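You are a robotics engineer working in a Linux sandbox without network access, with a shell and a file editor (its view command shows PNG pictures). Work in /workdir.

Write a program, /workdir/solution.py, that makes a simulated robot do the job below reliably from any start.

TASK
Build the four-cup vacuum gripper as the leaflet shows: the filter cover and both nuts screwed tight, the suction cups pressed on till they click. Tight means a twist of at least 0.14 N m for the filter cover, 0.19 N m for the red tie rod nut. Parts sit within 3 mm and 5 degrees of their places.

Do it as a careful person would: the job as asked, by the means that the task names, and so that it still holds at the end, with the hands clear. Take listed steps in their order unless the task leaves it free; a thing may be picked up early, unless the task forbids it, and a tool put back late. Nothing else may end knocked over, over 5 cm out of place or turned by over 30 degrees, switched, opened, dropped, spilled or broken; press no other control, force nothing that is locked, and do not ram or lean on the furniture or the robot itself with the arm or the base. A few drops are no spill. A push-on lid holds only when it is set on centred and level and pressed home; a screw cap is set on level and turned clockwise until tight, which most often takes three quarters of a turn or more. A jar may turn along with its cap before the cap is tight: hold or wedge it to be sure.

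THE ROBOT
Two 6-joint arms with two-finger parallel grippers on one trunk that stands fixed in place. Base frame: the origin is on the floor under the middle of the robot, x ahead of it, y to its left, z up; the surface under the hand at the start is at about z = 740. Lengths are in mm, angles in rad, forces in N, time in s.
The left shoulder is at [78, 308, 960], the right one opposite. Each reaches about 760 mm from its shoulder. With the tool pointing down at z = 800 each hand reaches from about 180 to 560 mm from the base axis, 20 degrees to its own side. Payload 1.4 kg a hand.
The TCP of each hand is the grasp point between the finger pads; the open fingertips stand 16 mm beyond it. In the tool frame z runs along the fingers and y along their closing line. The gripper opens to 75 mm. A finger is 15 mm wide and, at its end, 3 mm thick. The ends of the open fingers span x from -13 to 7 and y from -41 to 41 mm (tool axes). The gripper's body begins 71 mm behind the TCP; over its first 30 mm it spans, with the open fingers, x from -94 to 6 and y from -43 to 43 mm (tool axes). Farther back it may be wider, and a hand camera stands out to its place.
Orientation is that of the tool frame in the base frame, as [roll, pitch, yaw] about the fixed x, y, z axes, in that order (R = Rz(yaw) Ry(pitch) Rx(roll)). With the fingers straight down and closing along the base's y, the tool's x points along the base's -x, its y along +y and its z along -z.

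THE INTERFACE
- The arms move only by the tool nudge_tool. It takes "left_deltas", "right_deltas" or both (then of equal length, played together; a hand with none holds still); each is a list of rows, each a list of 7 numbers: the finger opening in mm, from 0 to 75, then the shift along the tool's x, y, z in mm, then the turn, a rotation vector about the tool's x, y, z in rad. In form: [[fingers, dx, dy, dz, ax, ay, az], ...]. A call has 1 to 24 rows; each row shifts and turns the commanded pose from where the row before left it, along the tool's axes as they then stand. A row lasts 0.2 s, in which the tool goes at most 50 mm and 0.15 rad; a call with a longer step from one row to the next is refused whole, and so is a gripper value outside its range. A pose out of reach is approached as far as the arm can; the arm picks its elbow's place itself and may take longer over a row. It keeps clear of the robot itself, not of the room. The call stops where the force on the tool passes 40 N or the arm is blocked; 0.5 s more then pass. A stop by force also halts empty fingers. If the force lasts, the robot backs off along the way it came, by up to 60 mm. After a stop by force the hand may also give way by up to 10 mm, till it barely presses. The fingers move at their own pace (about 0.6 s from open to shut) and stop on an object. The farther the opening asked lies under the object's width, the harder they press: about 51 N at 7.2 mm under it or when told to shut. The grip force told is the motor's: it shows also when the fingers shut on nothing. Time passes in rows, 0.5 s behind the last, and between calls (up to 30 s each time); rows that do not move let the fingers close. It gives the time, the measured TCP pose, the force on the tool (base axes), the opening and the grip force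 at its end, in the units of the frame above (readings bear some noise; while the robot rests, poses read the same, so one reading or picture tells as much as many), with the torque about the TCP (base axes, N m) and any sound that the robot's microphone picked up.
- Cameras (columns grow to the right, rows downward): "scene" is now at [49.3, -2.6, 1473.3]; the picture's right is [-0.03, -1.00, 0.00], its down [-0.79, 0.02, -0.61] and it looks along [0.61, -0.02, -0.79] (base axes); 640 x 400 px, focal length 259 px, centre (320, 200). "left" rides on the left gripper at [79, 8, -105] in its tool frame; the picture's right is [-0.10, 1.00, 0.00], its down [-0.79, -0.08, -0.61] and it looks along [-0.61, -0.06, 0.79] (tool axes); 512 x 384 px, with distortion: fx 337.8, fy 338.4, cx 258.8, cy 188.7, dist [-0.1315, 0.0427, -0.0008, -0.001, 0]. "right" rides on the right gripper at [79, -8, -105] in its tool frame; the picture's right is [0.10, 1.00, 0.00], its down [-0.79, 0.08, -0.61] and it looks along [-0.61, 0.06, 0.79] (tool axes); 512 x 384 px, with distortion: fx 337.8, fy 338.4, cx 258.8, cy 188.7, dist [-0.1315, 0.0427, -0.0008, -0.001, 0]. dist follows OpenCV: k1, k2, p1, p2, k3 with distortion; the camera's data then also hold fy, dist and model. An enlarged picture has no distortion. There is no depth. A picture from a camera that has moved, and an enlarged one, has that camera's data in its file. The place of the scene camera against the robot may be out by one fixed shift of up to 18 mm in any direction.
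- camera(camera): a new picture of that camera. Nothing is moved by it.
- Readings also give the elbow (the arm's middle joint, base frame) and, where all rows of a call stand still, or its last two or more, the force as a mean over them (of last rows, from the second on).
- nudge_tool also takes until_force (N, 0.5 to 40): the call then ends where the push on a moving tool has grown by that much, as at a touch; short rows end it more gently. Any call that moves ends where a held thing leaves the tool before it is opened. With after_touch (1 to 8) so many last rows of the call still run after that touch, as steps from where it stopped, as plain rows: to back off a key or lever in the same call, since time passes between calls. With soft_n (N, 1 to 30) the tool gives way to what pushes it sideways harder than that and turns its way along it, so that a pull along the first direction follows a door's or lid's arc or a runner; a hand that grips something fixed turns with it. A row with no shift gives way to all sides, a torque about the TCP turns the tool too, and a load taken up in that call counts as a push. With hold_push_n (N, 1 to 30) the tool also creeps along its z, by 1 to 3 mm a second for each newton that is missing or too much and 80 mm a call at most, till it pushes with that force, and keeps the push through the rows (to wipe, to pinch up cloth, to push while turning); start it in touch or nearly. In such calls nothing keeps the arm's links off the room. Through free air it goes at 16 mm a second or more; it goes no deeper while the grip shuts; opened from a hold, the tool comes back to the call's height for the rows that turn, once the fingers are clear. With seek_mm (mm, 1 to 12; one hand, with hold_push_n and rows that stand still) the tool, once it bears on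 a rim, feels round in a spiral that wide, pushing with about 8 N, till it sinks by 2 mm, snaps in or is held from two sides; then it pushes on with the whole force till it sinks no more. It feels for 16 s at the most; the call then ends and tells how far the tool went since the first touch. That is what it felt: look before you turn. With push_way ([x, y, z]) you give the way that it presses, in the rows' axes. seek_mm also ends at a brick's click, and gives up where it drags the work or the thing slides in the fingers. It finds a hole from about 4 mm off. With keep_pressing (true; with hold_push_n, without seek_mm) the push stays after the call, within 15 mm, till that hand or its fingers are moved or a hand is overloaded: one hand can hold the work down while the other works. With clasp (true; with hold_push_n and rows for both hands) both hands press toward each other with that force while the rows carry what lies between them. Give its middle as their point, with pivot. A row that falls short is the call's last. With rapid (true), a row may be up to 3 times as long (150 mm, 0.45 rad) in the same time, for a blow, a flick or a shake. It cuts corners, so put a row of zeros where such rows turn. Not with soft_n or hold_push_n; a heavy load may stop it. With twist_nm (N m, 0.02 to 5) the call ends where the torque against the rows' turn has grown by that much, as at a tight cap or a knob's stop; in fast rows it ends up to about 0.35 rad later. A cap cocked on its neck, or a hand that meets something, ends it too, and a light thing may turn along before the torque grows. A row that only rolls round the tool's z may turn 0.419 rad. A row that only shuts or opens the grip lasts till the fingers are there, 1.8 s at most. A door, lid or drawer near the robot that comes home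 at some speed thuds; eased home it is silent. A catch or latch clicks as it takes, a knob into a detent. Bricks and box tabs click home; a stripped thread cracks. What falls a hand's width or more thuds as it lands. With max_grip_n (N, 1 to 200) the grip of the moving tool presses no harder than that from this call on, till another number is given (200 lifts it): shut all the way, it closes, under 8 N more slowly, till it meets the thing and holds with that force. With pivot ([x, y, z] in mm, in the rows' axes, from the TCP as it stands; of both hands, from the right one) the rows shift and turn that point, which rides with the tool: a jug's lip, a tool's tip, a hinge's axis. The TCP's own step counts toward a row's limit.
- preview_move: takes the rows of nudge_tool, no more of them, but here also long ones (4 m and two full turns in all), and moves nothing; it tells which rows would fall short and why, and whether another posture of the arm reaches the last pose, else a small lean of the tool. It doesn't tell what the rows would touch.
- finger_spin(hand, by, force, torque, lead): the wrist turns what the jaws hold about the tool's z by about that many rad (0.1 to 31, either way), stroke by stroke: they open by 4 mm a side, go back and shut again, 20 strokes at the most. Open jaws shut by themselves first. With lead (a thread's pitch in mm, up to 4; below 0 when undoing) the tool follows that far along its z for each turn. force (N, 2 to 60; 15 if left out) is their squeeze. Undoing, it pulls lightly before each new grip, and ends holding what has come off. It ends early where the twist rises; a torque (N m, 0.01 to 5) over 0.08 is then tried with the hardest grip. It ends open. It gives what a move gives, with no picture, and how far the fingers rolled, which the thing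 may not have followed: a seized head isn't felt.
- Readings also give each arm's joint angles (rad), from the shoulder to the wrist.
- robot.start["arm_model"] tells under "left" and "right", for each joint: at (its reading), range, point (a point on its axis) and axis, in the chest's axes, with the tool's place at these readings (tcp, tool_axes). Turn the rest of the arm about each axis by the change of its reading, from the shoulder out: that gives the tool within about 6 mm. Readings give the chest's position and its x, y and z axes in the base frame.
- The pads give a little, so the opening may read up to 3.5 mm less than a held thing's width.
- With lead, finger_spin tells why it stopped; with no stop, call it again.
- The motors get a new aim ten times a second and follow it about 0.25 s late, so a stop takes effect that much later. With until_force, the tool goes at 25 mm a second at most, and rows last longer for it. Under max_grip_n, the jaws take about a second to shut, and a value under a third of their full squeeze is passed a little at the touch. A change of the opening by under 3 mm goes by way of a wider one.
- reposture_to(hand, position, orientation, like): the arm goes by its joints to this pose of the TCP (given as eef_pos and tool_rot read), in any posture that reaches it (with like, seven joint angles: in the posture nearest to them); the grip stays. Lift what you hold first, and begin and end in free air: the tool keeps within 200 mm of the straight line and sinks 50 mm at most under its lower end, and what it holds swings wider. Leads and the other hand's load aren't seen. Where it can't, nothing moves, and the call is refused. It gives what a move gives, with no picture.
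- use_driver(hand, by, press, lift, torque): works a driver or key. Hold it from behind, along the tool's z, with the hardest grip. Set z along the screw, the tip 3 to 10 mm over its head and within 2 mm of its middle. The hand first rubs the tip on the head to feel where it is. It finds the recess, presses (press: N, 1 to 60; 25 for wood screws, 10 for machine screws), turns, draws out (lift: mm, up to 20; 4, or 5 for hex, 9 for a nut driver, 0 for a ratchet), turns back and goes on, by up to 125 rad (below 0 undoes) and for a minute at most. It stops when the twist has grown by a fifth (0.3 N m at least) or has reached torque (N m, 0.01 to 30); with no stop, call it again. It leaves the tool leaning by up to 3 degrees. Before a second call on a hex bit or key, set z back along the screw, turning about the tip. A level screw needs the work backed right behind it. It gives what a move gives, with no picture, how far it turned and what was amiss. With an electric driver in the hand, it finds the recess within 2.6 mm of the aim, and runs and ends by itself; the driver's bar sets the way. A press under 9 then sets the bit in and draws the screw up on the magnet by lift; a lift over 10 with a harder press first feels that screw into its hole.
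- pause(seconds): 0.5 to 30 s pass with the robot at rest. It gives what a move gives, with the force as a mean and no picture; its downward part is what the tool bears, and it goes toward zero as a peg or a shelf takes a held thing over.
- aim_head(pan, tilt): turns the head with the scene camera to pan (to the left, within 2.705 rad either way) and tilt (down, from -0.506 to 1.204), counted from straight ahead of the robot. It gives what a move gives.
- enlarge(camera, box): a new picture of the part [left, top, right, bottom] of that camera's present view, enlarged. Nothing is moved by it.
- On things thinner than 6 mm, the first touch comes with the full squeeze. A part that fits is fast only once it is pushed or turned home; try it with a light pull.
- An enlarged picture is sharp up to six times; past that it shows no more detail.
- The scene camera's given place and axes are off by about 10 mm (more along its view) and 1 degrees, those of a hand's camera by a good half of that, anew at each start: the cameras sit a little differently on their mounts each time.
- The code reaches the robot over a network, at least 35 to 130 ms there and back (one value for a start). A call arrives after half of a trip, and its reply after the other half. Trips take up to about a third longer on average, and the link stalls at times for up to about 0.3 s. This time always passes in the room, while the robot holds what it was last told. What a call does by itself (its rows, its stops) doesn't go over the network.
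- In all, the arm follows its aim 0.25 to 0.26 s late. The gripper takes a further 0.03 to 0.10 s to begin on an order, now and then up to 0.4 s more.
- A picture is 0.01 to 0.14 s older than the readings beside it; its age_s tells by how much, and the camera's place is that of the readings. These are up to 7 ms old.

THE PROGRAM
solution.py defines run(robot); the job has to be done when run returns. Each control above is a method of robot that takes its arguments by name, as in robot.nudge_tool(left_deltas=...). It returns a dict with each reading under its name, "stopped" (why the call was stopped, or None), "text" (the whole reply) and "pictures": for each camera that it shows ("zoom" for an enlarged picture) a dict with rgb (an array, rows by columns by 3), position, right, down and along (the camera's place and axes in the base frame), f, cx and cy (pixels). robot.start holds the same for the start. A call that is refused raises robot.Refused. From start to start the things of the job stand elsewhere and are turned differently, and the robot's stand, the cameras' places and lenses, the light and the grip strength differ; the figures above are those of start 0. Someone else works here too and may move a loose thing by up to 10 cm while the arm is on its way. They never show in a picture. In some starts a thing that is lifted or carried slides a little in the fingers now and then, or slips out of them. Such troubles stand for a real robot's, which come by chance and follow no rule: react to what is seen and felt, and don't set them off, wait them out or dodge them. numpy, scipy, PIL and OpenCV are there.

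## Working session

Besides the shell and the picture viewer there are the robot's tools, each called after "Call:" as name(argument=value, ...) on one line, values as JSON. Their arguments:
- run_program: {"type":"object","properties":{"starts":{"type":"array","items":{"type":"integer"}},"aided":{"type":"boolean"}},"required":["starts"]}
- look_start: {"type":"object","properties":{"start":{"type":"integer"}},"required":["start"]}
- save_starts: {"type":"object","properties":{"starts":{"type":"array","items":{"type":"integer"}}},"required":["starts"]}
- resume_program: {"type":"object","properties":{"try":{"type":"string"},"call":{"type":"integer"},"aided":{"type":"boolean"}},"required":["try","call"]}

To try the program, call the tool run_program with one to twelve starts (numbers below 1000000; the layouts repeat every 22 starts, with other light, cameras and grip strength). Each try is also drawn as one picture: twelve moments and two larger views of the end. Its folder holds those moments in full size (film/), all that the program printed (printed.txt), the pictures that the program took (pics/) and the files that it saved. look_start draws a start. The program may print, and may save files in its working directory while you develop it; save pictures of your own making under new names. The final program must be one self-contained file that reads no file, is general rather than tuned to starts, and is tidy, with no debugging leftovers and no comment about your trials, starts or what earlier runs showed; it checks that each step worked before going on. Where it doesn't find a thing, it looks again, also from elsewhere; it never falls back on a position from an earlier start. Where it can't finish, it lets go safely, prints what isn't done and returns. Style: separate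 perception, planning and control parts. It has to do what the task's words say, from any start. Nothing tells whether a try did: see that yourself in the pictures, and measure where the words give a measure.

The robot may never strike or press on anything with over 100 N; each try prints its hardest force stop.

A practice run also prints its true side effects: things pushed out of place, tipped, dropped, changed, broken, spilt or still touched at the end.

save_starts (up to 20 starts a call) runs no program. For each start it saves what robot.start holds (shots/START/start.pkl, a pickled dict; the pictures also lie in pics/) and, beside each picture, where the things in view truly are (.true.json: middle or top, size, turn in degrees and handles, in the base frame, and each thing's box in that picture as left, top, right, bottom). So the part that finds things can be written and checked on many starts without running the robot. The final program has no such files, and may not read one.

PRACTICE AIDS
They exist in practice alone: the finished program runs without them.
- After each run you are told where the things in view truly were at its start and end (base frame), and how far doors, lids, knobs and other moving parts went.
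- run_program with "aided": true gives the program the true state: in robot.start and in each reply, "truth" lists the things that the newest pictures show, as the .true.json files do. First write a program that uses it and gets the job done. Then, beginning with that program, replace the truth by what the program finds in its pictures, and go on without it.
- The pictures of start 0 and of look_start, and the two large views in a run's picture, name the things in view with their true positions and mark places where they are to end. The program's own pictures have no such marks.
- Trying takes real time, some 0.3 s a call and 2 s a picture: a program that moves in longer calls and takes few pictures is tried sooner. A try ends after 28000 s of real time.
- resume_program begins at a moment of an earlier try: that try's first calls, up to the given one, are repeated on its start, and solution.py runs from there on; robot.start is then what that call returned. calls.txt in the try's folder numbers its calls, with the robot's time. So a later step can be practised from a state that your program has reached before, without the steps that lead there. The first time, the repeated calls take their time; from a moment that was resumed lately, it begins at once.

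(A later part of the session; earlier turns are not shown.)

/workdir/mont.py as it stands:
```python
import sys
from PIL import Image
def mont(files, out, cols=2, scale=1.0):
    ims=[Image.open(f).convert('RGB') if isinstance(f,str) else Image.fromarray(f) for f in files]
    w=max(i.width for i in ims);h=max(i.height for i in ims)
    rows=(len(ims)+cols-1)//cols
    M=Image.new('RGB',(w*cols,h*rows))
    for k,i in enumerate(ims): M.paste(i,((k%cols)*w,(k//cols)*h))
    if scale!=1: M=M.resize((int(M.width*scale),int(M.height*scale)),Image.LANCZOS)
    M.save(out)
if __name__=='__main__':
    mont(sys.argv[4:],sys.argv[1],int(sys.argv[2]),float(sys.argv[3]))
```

```bash
cd /workdir && cat src/e_find.py src/f_calibrate.py
```

```text
# ======================================================================================
# Perception: finding things by their colours and outlines
# ======================================================================================

# Colours are log(red / green) and log(blue / green), counted from the colour of the table.
GROUND_COLOUR = {NOTHING: (0, 0), GREEN: (-0.085, -0.085), BEIGE: (0.125, -0.07)}
GREY_COLOUR = vec(0.075, 0.085)
HUES = {BRASS: (0.28, -0.96), RED: (1, 0.03), TEAL: (-1, 0.08), BLUE: (-0.7, 0.7)}
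GREYS = (METAL, MIRROR, WIRE, WHITE)
EDGE_WORTH = 3.0
BORDER = 50
UPRIGHT_BONUS = 1.15


def ramp(value, low, high):
    return np.clip((value - low) / (high - low), 0, 1)


def pixel_grid(low, high):
    return np.stack(np.meshgrid(np.arange(low[0], high[0]), np.arange(low[1], high[1])), axis=-1).astype(float)


def window(image, low, high):
    """A rectangle cut from an image, filled with zeros where it lies outside."""
    cut = np.zeros((high[1] - low[1], high[0] - low[0]), np.float32)
    (u0, v0), (u1, v1) = np.maximum(low, 0), np.minimum(high, image.shape[::-1])
    if u1 > u0 and v1 > v0:
        cut[v0 - low[1]:v1 - low[1], u0 - low[0]:u1 - low[0]] = image[v0:v1, u0:u1]
    return cut


def chroma(rgb):
    level = np.log(rgb + 6)
    return level[..., ::2] - level[..., 1:2]


def silhouette(view, bodies):
    """The materials that some bodies show in a view, and the first and last pixel of their box."""
    corners = view.project(np.concatenate([pose(shape.box_corners) for shape, pose in bodies]))
    low = np.clip(np.floor(corners.min(0)) - 1, -BORDER, view.size + BORDER - 2).astype(int)
    high = np.clip(np.ceil(corners.max(0)) + 2, low + 2, view.size + BORDER).astype(int)
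    rays = view.rays(pixel_grid(low, high))
    return cast_all(bodies, view.pose.p, rays.reshape(-1, 3))[1].reshape(rays.shape[:2]), low, high


class Evidence:
    """For each material, how much each pixel of a view speaks for a yet unknown thing made of it.
    It is reckoned on a picture with so many times fewer pixels each way as `factor` says."""

    def __init__(self, view, factor, known=(), table=None):
        self.fine, self.view, self.maps = view, view.reduced(factor), {}
        self.known = np.zeros(self.view.rgb.shape[:2], int)
        self.open = self.view.rgb.max(-1) > 0
        if table:
            self.open &= table.holds(self.view.on_level(pixel_grid((0, 0), self.view.size.astype(int)), TABLE_Z), 1)
        for body in known:
            self.paint(body)
        self.hidden = np.zeros(self.open.shape, bool)
        for body in self.view.occluders():
            self.hidden |= self.shown(body) > 0
        self.open &= ~self.hidden
        ground = np.zeros(self.known.shape + (2,), np.float32)
        for material, colour in GROUND_COLOUR.items():
            ground[self.known == material] = colour
        colour, bright = chroma(self.view.rgb), np.log(self.view.rgb[..., 1] + 6)
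        bare = self.open & ~self.view.glare & (self.known <= BEIGE) & (np.linalg.norm(colour - ground, axis=-1) < 0.05)
        if bare.sum() > 200:
            colour -= np.median((colour - ground)[bare], axis=0)
        self.bright = bright - (np.median(bright[bare]) if bare.sum() > 200 else np.percentile(bright, 75))
        self.likeness = self.likenesses(colour, ground, self.roughness(factor))
        self.edges = self.edge_field(colour) * ~self.hidden[..., None]

    def roughness(self, factor):
        """How much a surface is striped at the scale of a spring's coils."""
        grey = np.log(self.fine.reduced(max(1, factor // 2)).rgb[..., 1] + 6)
        ripple = np.clip(600 * np.abs(grey - cv2.GaussianBlur(grey, (0, 0), 1.3)), 0, 255).astype(np.uint8)
        ripple = cv2.resize(cv2.medianBlur(ripple, 11), self.known.shape[::-1], interpolation=cv2.INTER_AREA)
        return ramp(ripple / 600, 0.04, 0.11)

    def likenesses(self, colour, ground, rough):
        strength = np.linalg.norm(colour, axis=-1) + 1e-6
        like = {m: ramp(strength, 0.2, 0.45) * ramp(colour @ hue / strength, 0.8, 0.92) for m, hue in HUES.items()}
        toward, pale = GREY_COLOUR - ground, strength < 0.25
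        grey = ((colour - ground) * toward).sum(-1) / (toward ** 2).sum(-1) * pale * ramp(colour[..., 1], -0.07, -0.03)
        grey = np.where(self.view.glare, 0.4, grey)
        like[BLACK] = ramp(-self.bright, 0.7, 1.1) * (strength < 0.3)
        like[METAL] = like[WHITE] = like[PAPER] = ramp(grey, 0.15, 0.55) * (1 - like[BLACK]) * (1 - 0.6 * rough)
        like[MIRROR] = ramp(grey, 0.12, 0.45) * ~self.view.glare
        like[WIRE] = pale * np.maximum(rough * ramp(cv2.blur(grey, (3, 3)), -0.15, 0.15), 0.25 * like[MIRROR])
        for material in (GREEN, BEIGE):
            like[material] = ramp(np.linalg.norm(colour - GROUND_COLOUR[material], axis=-1), 0.07, 0.04)
        like[BEIGE] = np.maximum(like[BEIGE], 0.5 * self.view.glare)
        return like

    def edge_field(self, colour):
        """Edge strength times the cosine and the sine of twice the direction across the edge."""
        layers = np.dstack([self.bright, 1.5 * np.clip(colour, -0.3, 0.3)]).astype(np.float32)
        gx, gy = cv2.Sobel(layers, -1, 1, 0) / 4, cv2.Sobel(layers, -1, 0, 1) / 4
        field = np.dstack([(gx * gx - gy * gy).sum(-1), 2 * (gx * gy).sum(-1)])
        return field / (np.linalg.norm(field, axis=-1, keepdims=True) + 0.12 ** 2)

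    def shown(self, body):
        material, low, _ = silhouette(self.view, [body])
        return window(material, -low, self.view.size.astype(int) - low).astype(int)

    def paint(self, body):
        """Enters a body as known."""
        material = self.shown(body)
        self.known = np.where((material > BEIGE) | (self.known == NOTHING), material, self.known)
        self.open &= material != PAPER
        self.maps = {}

    def near(self, materials):
        return cv2.dilate(np.isin(self.known, materials).astype(np.uint8), np.ones((3, 3))) > 0

    def of(self, material):
        if material not in self.maps:
            taken = self.near(range(METAL, PAPER + 1))
            if material in ('cos', 'sin'):
                worth = self.edges[..., int(material == 'sin')] * np.where(taken, 0.3, 1.0)
            else:
                like = self.likeness[material] * ~self.near(GREYS + (HOLE, BLACK) if material in GREYS else [material])
                doubt = {MIRROR: 0.05, WHITE: 0.6, PAPER: 0.3}.get(material, 1.0)
                worth = (like - (1 - like) * np.where(taken, 0.15, 1.0) * doubt) * self.open
            self.maps[material] = worth.astype(np.float32)
        return self.maps[material]

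    def blobs(self, materials, least):
        """The middle pixels of the patches of `least` mm2 or more that nothing known explains, largest first."""
        mask = np.any([self.of(material) > 0.2 for material in materials], axis=0).astype(np.uint8)
        _, _, stats, middles = cv2.connectedComponentsWithStats(cv2.morphologyEx(mask, cv2.MORPH_CLOSE, np.ones((3, 3))))
        found = [(stat[cv2.CC_STAT_AREA] / self.view.scale(self.view.on_level(middle, TABLE_Z + 20)) ** 2, tuple(middle))
                 for stat, middle in zip(stats[1:], middles[1:]) if stat[cv2.CC_STAT_AREA] > 3]
        return [vec(*middle) for area, middle in sorted(found, reverse=True) if area > least]

    def slide(self, bodies, steps, scale, others=()):
        """Slides the image of some bodies by up to so many pixels: the best worth (mm2), its share of
        the greatest possible worth, and the shift that has it."""
        material, low, high = silhouette(self.view, bodies)
        layers = {m: (material == m).astype(np.float32) for m in np.unique(material) if m not in (NOTHING, HOLE)}
        outline = Outline(self.view, bodies, others, 1.5, 2 - BORDER)
        if not layers or not len(outline):
            return 0.0, 0.0, np.zeros(2)
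        shown = window(~self.hidden, low, high)
        greatest = sum((layer * shown).sum() for layer in layers.values()) + len(outline) * 1.5 * EDGE_WORTH * scale
        u, v = np.clip(np.round(outline.pixels).astype(int) - low, 0, high - low - 1).T
        nx, ny = outline.normals.T
        for name, value in (('cos', nx * nx - ny * ny), ('sin', 2 * nx * ny)):
            layers[name] = np.zeros(material.shape, np.float32)
            np.add.at(layers[name], (v, u), value * 1.5 * EDGE_WORTH * scale)
        worth = sum(cv2.matchTemplate(window(self.of(m), low - steps, high + steps), layer, cv2.TM_CCORR)
                    for m, layer in layers.items())
        _, best, _, where = cv2.minMaxLoc(worth)
        return best / scale ** 2, best / greatest, vec(*where) - steps

    def match(self, shape, pose, reach):
        """As slide, for one body that moves on its level by up to `reach` mm; gives its pose last."""
        middle = pose(shape.middle)
        scale = self.view.scale(middle)
        worth, share, shift = self.slide([(shape, pose)], math.ceil(reach * scale), scale)
        return worth, share, centred_on(self.view, self.view.project(middle) + shift, shape, pose)


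class Thing:
    """A thing of some kind at a pose in the base frame."""

    def __init__(self, kind, pose, shape=None):
        self.kind, self.pose, self.shape = kind, pose, shape or kind.shape

    def at(self, pose):
        return Thing(self.kind, pose, self.shape)

    @property
    def body(self):
        return self.shape, self.pose

    @property
    def middle(self):
        return self.pose(self.shape.middle)

    @property
    def lying(self):
        return abs(self.pose.axis[2]) < 0.7

    @property
    def inverted(self):
        return self.pose.axis[2] <= -0.7


def bodies_of(things):
    return [thing.body for thing in things]


def resting_prior(thing, height_error):
    """How far a thing that rests on something may be from a first guess of its pose."""
    if thing.kind in (CARRIER, KEEPER):
        return pose_prior((8, 8, 6), (0.1, 0.07, 0.1), rot_z(thing.pose.yaw))
    if thing.lying:
        return pose_prior((5, 5, height_error + 0.5), (0.02, 0.08, 0.25), rot_z(azimuth(thing.pose.axis)))
    return pose_prior((5, 5, height_error), (0.01, 0.01, 0.1))


def ground_level(spot, boards):
    on_board = any(np.all(np.abs(board.pose.inv()(spot)[:2]) < BOARD_SIZE / 2) for board in boards)
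    return TABLE_Z + BOARD_TOP * on_board


def resting_poses(kind, spot):
    poses = [kind.upright(spot)] + ([] if kind.reversible else [kind.inverted(spot)])
    return poses + [kind.lying(spot, k * math.pi / 8) for k in range(8 if kind.reversible else 16)]


def centred_on(view, pixel, shape, pose):
    middle = pose(shape.middle)
    return pose.shifted(view.on_level(pixel, middle[2]) - middle)


class Sighting:
    """A guess at a thing after it has been fitted to a view, and how well it explains that view."""

    def __init__(self, thing, evidence, others, height_error, reaches=(4, 3, 2, 2)):
        view = evidence.fine
        self.fit = fit_edges([view], [thing.body], others, reaches, resting_prior(thing, height_error))
        self.thing = thing.at(self.fit.motion * thing.pose)
        worth, self.share, _ = evidence.match(*self.thing.body, 0)
        length = self.fit.count * OUTLINE_STEP / view.scale(thing.middle)
        self.worth = worth + 2 * EDGE_WORTH * length * (self.fit.support - 0.45)
        self.worth *= 1.0 if self.thing.lying or self.thing.inverted else UPRIGHT_BONUS


def explain_blob(evidence, pixel, kinds, known, boards, height_error):
    """The best sighting of a round part, of any of the kinds and in any resting pose, near a pixel."""
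    level = ground_level(evidence.view.on_level(pixel, TABLE_Z + 20), boards)
    sightings = []
    for kind in kinds:
        tries = [evidence.match(kind.shape, centred_on(evidence.view, pixel, kind.shape, pose), 22)
                 for pose in resting_poses(kind, level * UP)]
        tries = sorted(tries[:2], key=lambda t: -t[0]) + sorted(tries[2:], key=lambda t: -t[0])[:2]
        for worth, _, pose in tries:
            if worth < 0.6 * max(t[0] for t in tries):
                continue
            seen = evidence.view.project(pose(kind.shape.middle))
            for ground in (TABLE_Z, TABLE_Z + BOARD_TOP):
                thing = Thing(kind, centred_on(evidence.view, seen, kind.shape, pose.shifted((ground - level) * UP)))
                if ground_level(thing.middle, boards) == ground:
                    sightings.append(Sighting(thing, evidence, known, height_error))
    return max(sightings, key=lambda s: s.worth, default=None)


def find_round_parts(evidence, kinds, known, boards, height_error):
    """Explains the coloured and the grey patches of a view one by one; the sightings, best first."""
    found, known = [], list(known)
    for materials in ((TEAL,), (RED,), (BRASS,), GREYS):
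        suspects = [kind for kind in kinds if kind.material in materials]
        tried = []
        while suspects and len(tried) < 24:
            fresh = [pixel for pixel in evidence.blobs(materials, 50) if all(norm(pixel - t) > 3 for t in tried)]
            if not fresh:
                break
            tried.append(fresh[0])
            best = explain_blob(evidence, fresh[0], suspects, known, boards, height_error)
            if best and best.share > 0.22 and best.worth > 300:
                found.append(best)
                known.append(best.thing.body)
                evidence.paint(best.thing.body)
    return sorted(found, key=lambda s: -s.worth)


def best_match(evidence, thing, guesses, reach):
    """The best matching pose of a large thing within so many mm of any of the guesses, or None."""
    pose = max([(0.0, 0.0, None)] + [evidence.match(thing.shape, guess, reach) for guess in guesses], key=lambda t: t[0])[2]
    if pose is None:
        return None
    tries = [evidence.match(thing.shape, Pose(rot_z(turn * RAD) @ pose.R, pose.p), 12) for turn in (-3, -1.5, 0, 1.5, 3)]
    return thing.at(max(tries, key=lambda t: t[0])[2])


def find_large(evidence, thing, yaws, seeds=2):
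    """A board, a bar or the flange, sought at the largest patches of its material."""
    return best_match(evidence, thing, [centred_on(evidence.view, pixel, thing.shape, Pose(rot_z(yaw), thing.pose.p))
                                        for pixel in evidence.blobs([thing.kind.material], 300)[:seeds] for yaw in yaws], 70)


def refined(view, thing, others=()):
    """A large thing that stands flat on the table, fitted to a view."""
    prior = pose_prior((20, 20, 0.1), (1e-3, 1e-3, 0.1))
    return thing.at(fit_edges([view], [thing.body], others, (12, 8, 6, 4, 3, 2, 2), prior, thing.pose.p).motion * thing.pose)


def level_camera(view, things):
    """The camera pose at which the given things lie flat on the table. Their poses are refined too."""
    fits = [fit_edges([view], [thing.body], bodies_of(t for t in things if t is not thing), (12, 10, 8, 6, 4, 3, 2, 2))
            for thing in things]
    seen = [(fit.motion * thing.pose, np.linalg.cholesky(fit.information + 1e-6 * np.eye(6)).T, thing)
            for fit, thing in zip(fits, things)]
    pivot = np.mean([thing.pose.p for thing in things], axis=0)

    def motion(x):
        return Pose(None, pivot).nudged(vec(0, 0, x[0], x[1], x[2], 0)) * Pose(None, -pivot)

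    def flat(x, k):
        return Pose(rot_z(x[5 + 3 * k]), (x[3 + 3 * k], x[4 + 3 * k], TABLE_Z))

    def misfit(x):
        middles = [Pose(None, thing.shape.middle) for thing in things]
        return np.concatenate([x[:3] / (30, 0.03, 0.03)] + [
            root @ (motion(x) * pose * middles[k]).twist_to(flat(x, k) * middles[k]) for k, (pose, root, _) in enumerate(seen)])

    x = least_squares(misfit, np.r_[0, 0, 0, [v for pose, _, _ in seen for v in (*pose.p[:2], pose.yaw)]],
                      x_scale='jac', loss='soft_l1').x
    for k, thing in enumerate(things):
        thing.pose = flat(x, k)
    return motion(x) * view.pose


def straight_border(points):
    """Slope and offset of the line x = slope * y + offset that most of the (x, y) points lie on."""
    ends = points[np.linspace(0, len(points) - 1, 14).astype(int)]
    lines = [np.polyfit((a[1], b[1]), (a[0], b[0]), 1) for a, b in itertools.combinations(ends, 2) if abs(a[1] - b[1]) > 40]
    close = max((np.abs(np.polyval(line, points[:, 1]) - points[:, 0]) < 4 for line in lines), key=np.sum)
    return np.polyfit(points[close, 1], points[close, 0], 1)


class Table:
    """The table top: a frame in the middle of its front edge with x pointing across it, and its half length."""

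    DEPTH = 560.0

    def __init__(self, view):
        x, y = np.meshgrid(np.arange(150.0, 900, 2), np.arange(-900.0, 900, 2), indexing='ij')
        ground = np.dstack([x, y, np.full(x.shape, TABLE_Z)])
        pixels = view.project(ground)
        rgb = view.sample(cv2.GaussianBlur(view.rgb, (0, 0), 1.5), pixels)
        seen = view.holds(pixels, 4) & (rgb[..., 1] > 0)
        lit = rgb[..., 1] > 0.45 * np.median(rgb[seen][:, 1])
        colour = chroma(rgb)
        top = seen & lit & ((colour.sum(-1) < 0.07) & (np.abs(colour).max(-1) < 0.16))
        _, labels, stats, _ = cv2.connectedComponentsWithStats(
            cv2.morphologyEx(top.astype(np.uint8), cv2.MORPH_OPEN, np.ones((5, 5))))
        top = labels == 1 + stats[1:, cv2.CC_STAT_AREA].argmax()
        columns = np.flatnonzero(top.any(0) & (np.abs(y[0]) < 520))
        slope, offset = straight_border(ground[top.argmax(0)[columns], columns][:, :2])
        frame = Pose(rot_z(-math.atan(slope)), (offset, 0, TABLE_Z))
        right, left = np.percentile(frame.inv()(ground[top])[:, 1], (0.15, 99.85))
        self.frame, self.half = frame * Pose(None, (0, (left + right) / 2, 0)), (left - right) / 2

    def holds(self, points, margin=0.0):
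        local = self.frame.inv()(points)
        return (local[..., 0] > margin) & (local[..., 0] < self.DEPTH) & (np.abs(local[..., 1]) < self.half - margin)


# ======================================================================================
# Perception: where the hands and their cameras truly are
# ======================================================================================

class ArmModel:
    """Takes the joint readings of an arm to the true poses of its tool and its camera. It learns the
    joints' zero errors, their sag under weight, the place of the arm and the seat of the camera."""

    ZEROS, PLACE, SAG, SEAT = slice(0, 6), slice(6, 12), slice(12, 16), slice(16, 22)
    USUAL = np.r_[np.zeros(12), 0.0, 0.0, 0.09, 0.13, np.zeros(6)]
    SPREAD = np.r_[0.02, 0.03, 0.03, 0.05, 0.04, 0.05, [22] * 3, [0.02] * 3, 0.02, 0.02, 0.04, 0.04, [4] * 3, [0.008] * 3]
    ROUGHNESS = vec(0.6, 0.6, 0.6, 0.003, 0.003, 0.003)
    GAZE = Pose(None, (0, 0, 230))

    def __init__(self, hand):
        self.hand, self.sightings = hand, []
        self.seat_seen, self.seat_weight = nominal_mount(hand), np.zeros((6, 6))
        self.adopt(self.USUAL)

    def adopt(self, values):
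        self.values = values
        self.place = Pose(None, shoulder(self.hand)).nudged(values[self.PLACE]) * Pose(None, -shoulder(self.hand))
        self.mount = nominal_mount(self.hand).nudged(values[self.SEAT])

    def bend(self, q):
        """How far the joints truly stand from their readings."""
        frames = arm_frames(self.hand, q)
        weight_at = frames[-1]((-40, 0, -90))
        axes = [frames[1].R[:, 1]] * 3 + [SIDE[self.hand] * frames[4].R[:, 0]]
        levers = [axis[1] * (weight_at - frame.p)[0] - axis[0] * (weight_at - frame.p)[1]
                  for axis, frame in zip(axes, frames[1:5])]
        return self.values[self.ZEROS] + np.r_[0, self.values[self.SAG] * levers / 1000, 0]

    def tool(self, q):
        return self.place * tool_pose(self.hand, q + self.bend(q))

    def camera(self, q):
        return self.tool(q) * self.mount

    def joints(self, pose, rough=False):
        """The readings at which the tool has this pose, or None. The rough answer leaves out the sag."""
        true = joints_for(self.hand, self.place.inv() * pose)
        if true is None:
            return None
        q = true - self.values[self.ZEROS]
        return q if rough else true - self.bend(true - self.bend(q))

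    def learn_seat(self, mount, information):
        self.seat_seen, self.seat_weight = mount, np.linalg.cholesky(information + 1e-9 * np.eye(6)).T
        self.refit()

    def learn(self, q, camera, information):
        """Enters a camera pose that was measured at these readings, with its information about the gaze point."""
        spread = np.linalg.inv(information + 1e-6 * np.eye(6)) + np.diag(self.ROUGHNESS ** 2)
        self.sightings.append((q, camera * self.GAZE, np.linalg.cholesky(np.linalg.inv(spread)).T))
        self.refit()

    def misfits(self):
        return [weight @ (self.camera(q) * self.GAZE).twist_to(seen) for q, seen, weight in self.sightings]

    def refit(self):
        def residuals(x):
            self.adopt(self.USUAL + x * self.SPREAD)
            softened = [m / (1 + m @ m / 25) ** 0.25 for m in self.misfits()]
            return np.concatenate([x, self.seat_weight @ self.mount.twist_to(self.seat_seen)] + softened)

        residuals(least_squares(residuals, (self.values - self.USUAL) / self.SPREAD, method='lm', ftol=1e-4).x)


def camera_shifted(view, shift):
    """The pose of a camera that has been turned so that its picture moves by so many pixels."""
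    return Pose(turn_onto(view.rays(view.centre + shift), view.rays(view.centre)) @ view.pose.R, view.pose.p)


def locate_camera(view, landmarks, others, lost):
    """The fit that puts the camera of a view right among known bodies. If it is lost, it first
    slides and turns their image over the picture."""
    if lost:
        evidence, start, tries = Evidence(view, 4), view.pose, []
        for roll in np.arange(-6, 6.1, 1.5) * RAD:
            evidence.view.pose = start * Pose(rot_z(roll))
            worth, _, shift = evidence.slide(landmarks, 20, 0.3)
            tries.append((worth, camera_shifted(evidence.view, shift)))
        view.pose = max(tries, key=lambda t: t[0])[1]
    for reaches in ((16, 12, 10, 8, 6, 5) if lost else (8, 6, 4), (4, 3, 2, 2)):
        gaze = view.pose * ArmModel.GAZE
        fit = fit_edges([view], landmarks, others, reaches, pose_prior(12, 0.05), gaze.p)
        view.pose = fit.motion.inv() * view.pose
    return fit


def locate_fingers(shots, mount):
    """The seat of a hand's camera from (picture, opening) pairs in which the fingers stand out against
    the table: its pose in the tool frame, the information about it, and the share of edges that agree."""
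    views = [(View(picture, mount), [(finger_shape(opening), Pose())]) for picture, opening in shots]
    evidence = Evidence(views[0][0], 1)
    shift = evidence.slide(views[0][1], 40, 20.0)[2]
    seat = mount.shifted(140 * (evidence.view.rays(evidence.view.centre) - evidence.view.rays(evidence.view.centre + shift)))
    prior = pose_prior(4, 0.008)
    for reach in (10, 8, 6, 4, 3, 2, 2, 2):
        rows = []
        for view, fingers in views:
            view.pose = seat
            outline = Outline(view, fingers)
            rows.append((-edge_jacobian(view, outline, seat.p), *find_edges(view, outline, reach)))
        step, information, support = solve_edges(rows, reach, prior, mount.twist_to(seat))
        seat = seat.nudged(step)
    return seat, information, support
```

```bash
cd /workdir && cat src/g_world.py src/i_control.py dev.py exp/e5.py tmp/scan.py; ls runs start0 start0/pics
```

```text
# ======================================================================================
# Perception: the state of the table
# ======================================================================================

ROUND_KINDS = (FILTER, COVER, SPACER, SPRING, PLUNGER, NUT, CUP)
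TABLE_POINTS = np.array([(x, y, TABLE_Z) for x in range(280, 700, 15) for y in range(-600, 700, 15)], float)


class Setback(Exception):
    """A step did not work out; it may be tried again."""


class World:
    """What is known of the table: its top, the leaflet, the boards, the assembly and the loose parts."""

    def __init__(self):
        self.table, self.leaflet, self.scene_pose = None, None, None
        self.boards, self.loose, self.filled = [], [], []
        self.assembly = Thing(FLANGE, Pose(None, TABLE_Z * UP))

    def things(self, *without):
        return [thing for thing in self.boards + [self.leaflet, self.assembly] + self.loose if thing not in without]

    def bodies(self, *without):
        return bodies_of(self.things(*without))

    def wanted(self, kind):
        return sum(slot.kind is kind and slot not in self.filled for slots in STEPS for slot in slots)

    def fill(self, slot):
        self.filled.append(slot)
        shape = Shape().join(self.assembly.shape, (0, 0, 0)).join(slot.kind.shape, slot.at)
        self.assembly = Thing(FLANGE, self.assembly.pose, shape)

    def seat(self, slot):
        return Thing(slot.kind, self.assembly.pose * Pose(None, slot.at))

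    def replace(self, old, new):
        if old is self.assembly:
            self.assembly = new.at(Pose(rot_z(new.pose.yaw), (*new.pose.p[:2], TABLE_Z)))
            return self.assembly
        self.loose = [thing for thing in self.loose if thing is not old] + [new]
        return new

    def read(self, picture, pose):
        """Finds everything anew in a picture of the whole table."""
        view = View(picture, self.scene_pose or pose)
        view = View(picture, view.pose, table_balance(view, TABLE_POINTS))
        table = self.table or Table(view)
        evidence = Evidence(view, 4, [], table)
        leaflet = self.leaflet or best_match(evidence, Thing(LEAFLET, Pose()), [
            table.frame * Pose(rot_z(yaw * RAD), (450, 0, 0)) for yaw in range(-20, 21, 5)], 120)
        boards = [find_large(evidence, Thing(kind, Pose(None, TABLE_Z * UP)), np.arange(-48, 49, 6) * RAD, 1)
                  for kind in BOARDS]
        if leaflet:
            evidence.paint(leaflet.body)
        assembly = find_large(evidence, self.assembly, np.arange(0, 180, 6) * RAD)
        if None in boards + [assembly, leaflet]:
            raise Setback('the flange, a board or the leaflet is not in view')
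        if self.scene_pose is None:
            start = view.pose
            for _ in range(2):
                view.pose = level_camera(view, boards + [assembly])
            foot = view.on_level(View(picture, start).project(leaflet.pose.p), TABLE_Z)
            self.leaflet = refined(view, leaflet.at(Pose(leaflet.pose.R, foot)))
            self.scene_pose, self.table, self.boards, self.assembly = view.pose, Table(view), boards, assembly
        else:
            self.boards, self.assembly = [refined(view, board) for board in boards], refined(view, assembly)
        self.loose = []
        evidence = Evidence(view, 4, self.bodies(), self.table)
        for kind in (CARRIER, KEEPER):
            bar = self.wanted(kind) and find_large(evidence, Thing(kind, Pose(None, (TABLE_Z + 6) * UP)),
                                                   np.arange(0, 180, 6) * RAD)
            if bar:
                self.loose.append(Sighting(bar, evidence, self.bodies(), 1, (10, 8, 6, 4, 3, 2, 2)).thing)
                evidence.paint(self.loose[-1].body)
        self.add_round_parts(Evidence(view, 2, self.bodies(), self.table), 0.5)
        return view

    def missing(self, kind):
        return self.wanted(kind) - sum(thing.kind is kind for thing in self.loose)

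    def add_round_parts(self, evidence, height_error):
        """Enters the likeliest of the parts in a view that are still missing."""
        kinds = [kind for kind in ROUND_KINDS if self.missing(kind)]
        for sighting in find_round_parts(evidence, kinds, self.bodies(), self.boards, height_error):
            if self.missing(sighting.thing.kind):
                self.loose.append(sighting.thing)


# ======================================================================================
# Control: the robot's calls
# ======================================================================================

ROW_SHIFT, ROW_TURN, MOST_ROWS = 45.0, 0.14, 24
HAND_PICTURE, SCENE_PICTURE = vec(512, 384), vec(640, 400)


def picture_pose(picture):
    axes = np.c_[picture['right'], picture['down'], picture['along']]
    return Pose(Rotation.from_matrix(axes).as_matrix(), picture['position'])


class Rig:
    """The robot and its newest readings."""

    def __init__(self, robot):
        self.robot, self.reading = robot, robot.start

    def call(self, name, **arguments):
        try:
            reply = getattr(self.robot, name)(**arguments)
        except self.robot.Refused as refusal:
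            raise Setback(f'the robot refused {name}: {refusal}')
        if 'left_eef_pos' in reply:
            self.reading = reply
        return reply

    def enlarge(self, camera, box):
        return self.call('enlarge', camera=camera, box=[float(edge) for edge in box])['pictures']['zoom']

    def scan_table(self):
        """The table in one picture, stitched from enlargements by the scene camera, and that camera's pose."""
        whole = self.call('camera', camera='scene')['pictures']['scene']
        view = View(whole, picture_pose(whole))
        corners = view.project([(x, y, TABLE_Z + 10) for x in (185, 860) for y in (-660, 780)])
        low, high = np.maximum(corners.min(0), 0), np.minimum(corners.max(0), SCENE_PICTURE)
        tile = SCENE_PICTURE / 4
        counts = np.ceil((high - low - (20, 15)) / (tile - (20, 15))).astype(int)
        starts = [np.linspace(low[k], high[k] - tile[k], counts[k]).round() for k in range(2)]
        return stitch([self.enlarge('scene', (u, v, u + tile[0], v + tile[1])) for v in starts[1] for u in starts[0]]), view.pose


class Arm:
    """Moves one hand by its true pose, and looks through its camera."""

    def __init__(self, rig, hand):
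        self.rig, self.hand, self.model = rig, hand, ArmModel(hand)
        self.lens = rig.reading['pictures'][hand]
        self.opening, self.balance = 75.0, np.ones(3)

    def read(self, name):
        return self.rig.reading[f'{self.hand}_{name}']

    @property
    def read_pose(self):
        return Pose(Rotation.from_euler('xyz', self.read('tool_rot')).as_matrix(), self.read('eef_pos'))

    @property
    def q(self):
        q = joints_for(self.hand, self.read_pose)
        return np.delete(self.read('joint angles'), 2) if q is None else q

    @property
    def pose(self):
        return self.model.tool(self.q)

    @property
    def width(self):
        return float(self.read('grip_width'))

    def rows(self, joint_path):
        poses = [tool_pose(self.hand, q) for q in [self.q] + list(joint_path)]
        steps = [a.inv() * b for a, b in zip(poses, poses[1:])]
        return [[float(value) for value in (self.opening, *step.p, *rotvec(step.R))] for step in steps]

    def send(self, rows, **options):
        """Plays rows till they end or the robot stops; gives the reason for the stop, or None."""
        for first in range(0, len(rows), MOST_ROWS):
            reply = self.rig.call('nudge_tool', **{self.hand + '_deltas': rows[first:first + MOST_ROWS]}, **options)
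            if reply['stopped']:
                return reply['stopped']
        return None

    def still(self, count=1, **options):
        return self.send([[float(self.opening)] + [0.0] * 6] * count, **options)

    def grip(self, opening, **options):
        self.opening = opening
        return self.still(**options)

    def joints(self, pose):
        q = self.model.joints(pose)
        if q is None:
            raise Setback('a pose is out of reach')
        return q

    def travel(self, corners, pace=1.0):
        """Goes through joint readings in straight lines of the joints."""
        path, last = [], self.q
        for corner in corners:
            twist = tool_pose(self.hand, last).twist_to(tool_pose(self.hand, corner))
            count = math.ceil(max(norm(twist[:3]) / ROW_SHIFT, norm(twist[3:]) / ROW_TURN, 0.01) / pace)
            while True:
                leg = list(np.linspace(last, corner, count + 1))
                poses = [tool_pose(self.hand, q) for q in leg]
                steps = np.array([a.twist_to(b) for a, b in zip(poses, poses[1:])])
                if np.all(np.linalg.norm(steps.reshape(-1, 2, 3), axis=2) <= pace * vec(ROW_SHIFT, ROW_TURN)):
                    break
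                count += 1
            path, last = path + leg[1:], corner
        return self.send(self.rows(path))

    def line(self, goal, step):
        start = self.pose
        twist = start.twist_to(goal)
        count = math.ceil(max(norm(twist[:3]) / step, norm(twist[3:]) / (step * 0.004), 0.01))
        return [start.nudged(twist * (k + 1) / count) for k in range(count)]

    def follow(self, poses, **options):
        return self.send(self.rows([self.joints(pose) for pose in poses]), **options)

    def move(self, goal, step=20.0, **options):
        """Goes to a pose in a straight line, by so many mm a row."""
        return self.follow(self.line(goal, step), **options)

    def settle(self, goal, tolerance, swing=4.0, tries=3):
        """Comes to rest at a pose. A dying wobble about it shakes off the friction of the joints."""
        wobble = swing * vec(0.6, 0.6, 0.5)
        for _ in range(tries):
            if norm(self.pose.p - goal.p) < tolerance and norm(self.pose.twist_to(goal)[3:]) < 0.01:
                break
            stopped = self.follow(self.line(goal, 20)[:-1] + [goal.shifted(wobble * k) for k in (1, -0.7, 0.45, -0.25, 0, 0)])
            if stopped:
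                return stopped
        return None

    def box_around(self, points, least):
        """The part of the camera's plain picture, at least so many pixels wide, that shows some points."""
        local = self.model.camera(self.q).inv()(points)
        flat = local[:, :2] / np.maximum(local[:, 2:], 20)
        square = np.minimum((flat ** 2).sum(1, keepdims=True), 1.2)
        k1, k2 = self.lens['dist'][:2]
        pixels = flat * (1 + k1 * square + k2 * square ** 2) * self.lens['f'] + (self.lens['cx'], self.lens['cy'])
        size = HAND_PICTURE * np.clip((np.ptp(pixels, axis=0) / HAND_PICTURE).max(), least / HAND_PICTURE[0], 1)
        low = np.clip((pixels.min(0) + pixels.max(0) - size) / 2, 0, HAND_PICTURE - size)
        return (*low, *(low + size))

    def look(self, points=None, least=128):
        """A view through the hand's camera, enlarged to the given points if there are any."""
        box = (0, 0, *HAND_PICTURE) if points is None else self.box_around(points, least)
        screens = [(hand_shape(self.width, 0.7), self.model.mount.inv())]
        return View(self.rig.enlarge(self.hand, box), self.model.camera(self.q), self.balance, screens)
import sys,pickle,glob,os,time
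import numpy as np
np.set_printoptions(precision=2,suppress=True,linewidth=200)
for _f in sorted(glob.glob('/workdir/src/*.py')):
    exec(compile(open(_f).read(),_f,'exec'),globals())
from mont import mont
def load(run): return pickle.load(open(f'/workdir/runs/{run}/log.pkl','rb'))
def readpose(r,h): return Pose(Rotation.from_euler('xyz', r[h+'_tool_rot']).as_matrix(), r[h+'_eef_pos'])
def readq(r,h): return np.delete(np.array(r[h+'_joint angles']),2)
def campose(p): return Pose(Rotation.from_matrix(np.c_[p['right'],p['down'],p['along']]).as_matrix(),p['position'])
def draw(view,bodies,others=(),z=1,g=.8,im=None,col=(255,0,255)):
    if im is None:
        im=(255*np.clip(view.rgb/np.percentile(view.rgb,99.5),0,1)**g).astype(np.uint8); im=cv2.resize(im,None,fx=z,fy=z,interpolation=cv2.INTER_CUBIC)
    if bodies:
        o=Outline(view,bodies,others,3)
        for p in (o.pixels+.5)*z-.5: im[int(round(p[1])),int(round(p[0]))]=col
    return im

import pickle
def run(robot):
    rig=Rig(robot); arms={h:Arm(rig,h) for h in SIDE}
    for h,a in arms.items():
        az=SIDE[h]*0.55
        a.travel([a.joints(Pose(tool_axes(az,0.55),shoulder(h)+290*heading(az)+UP*190))])
    rig.call('aim_head',pan=0.0,tilt=1.0)
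    pic,pose=rig.scan_table()
    pic['rgb']=pic['rgb'].astype(np.float16)
    pickle.dump((pic,pose.R,pose.p),open('scan.pkl','wb'))
    a=arms['right']
    for k in range(3):
        a.move(a.pose.shifted(vec(10,10,-20)))
        for j in range(3):
            p=rig.enlarge('right',(0,0,128,96)); M=a.read_pose.inv()*picture_pose(p)
            print(k,j,a.read('eef_pos'),p['position'],M.p.round(2),file=open('o.txt','a'))
            a.still()
from dev import *
def scan(k):
    f=glob.glob(f'/workdir/runs/01[12]_start{k}/scan.pkl')[0]; pic,R,p=pickle.load(open(f,'rb')); pic['rgb']=pic['rgb'].astype(np.float32); return pic,Pose(R,p)
KINDS={k.name:k for k in BOARDS+[LEAFLET,FLANGE,CARRIER,KEEPER]+list(ROUND_KINDS)}
def dump_world(w): return dict(table=w.table.__dict__,scene=w.scene_pose,things=[(t.kind.name,t.pose) for t in w.things()])
def load_world(k):
    d=pickle.load(open(f'/workdir/tmp/world{k}.pkl','rb')); w=World(); w.table=Table.__new__(Table); w.table.__dict__.update(d['table']); w.scene_pose=d['scene']
    T=[Thing(KINDS[n],p) for n,p in d['things']]; w.boards,w.leaflet,w.assembly,w.loose=T[:2],T[2],T[3],T[4:]; return w
if __name__=='__main__':
    for k in map(int,sys.argv[1:]):
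        t0=time.time(); w=World(); v=w.read(*scan(k)); pickle.dump(dump_world(w),open(f'tmp/world{k}.pkl','wb'))
        L=w.table.frame.inv()*w.leaflet.pose
        print(k,'%.0fs'%(time.time()-t0),'front',w.table.frame.p[:2].round(),round(w.table.half),'leaflet',L.p[:2].round(),round(L.yaw/RAD),[(kd.name,w.missing(kd)) for kd in ROUND_KINDS+(CARRIER,KEEPER) if w.missing(kd)],[(t.kind.name,'lying' if t.lying else 'inv') for t in w.loose if t.lying or t.inverted],flush=True)
        cv2.imwrite(f'tmp/scan{k}.jpg',draw(v,w.bodies())[...,::-1],[1,92])
runs:
001_start0
003_start0
004_start0
004_start1
004_start2
004_start3
005_start0
005_start16
006_start0
006_start16
007_start3
007_start5
007_start7
008_start3
009_start5
010_start5
011_start0
011_start1
011_start2
011_start3
011_start4
011_start5
011_start6
011_start7
011_start8
011_start9
012_start10
012_start11
012_start12
012_start13
012_start14
012_start15
012_start16
012_start17
012_start18
012_start19

start0:
pics

start0/pics:
000_left.json
000_left.png
000_right.json
000_right.png
000_scene.json
000_scene.png
```

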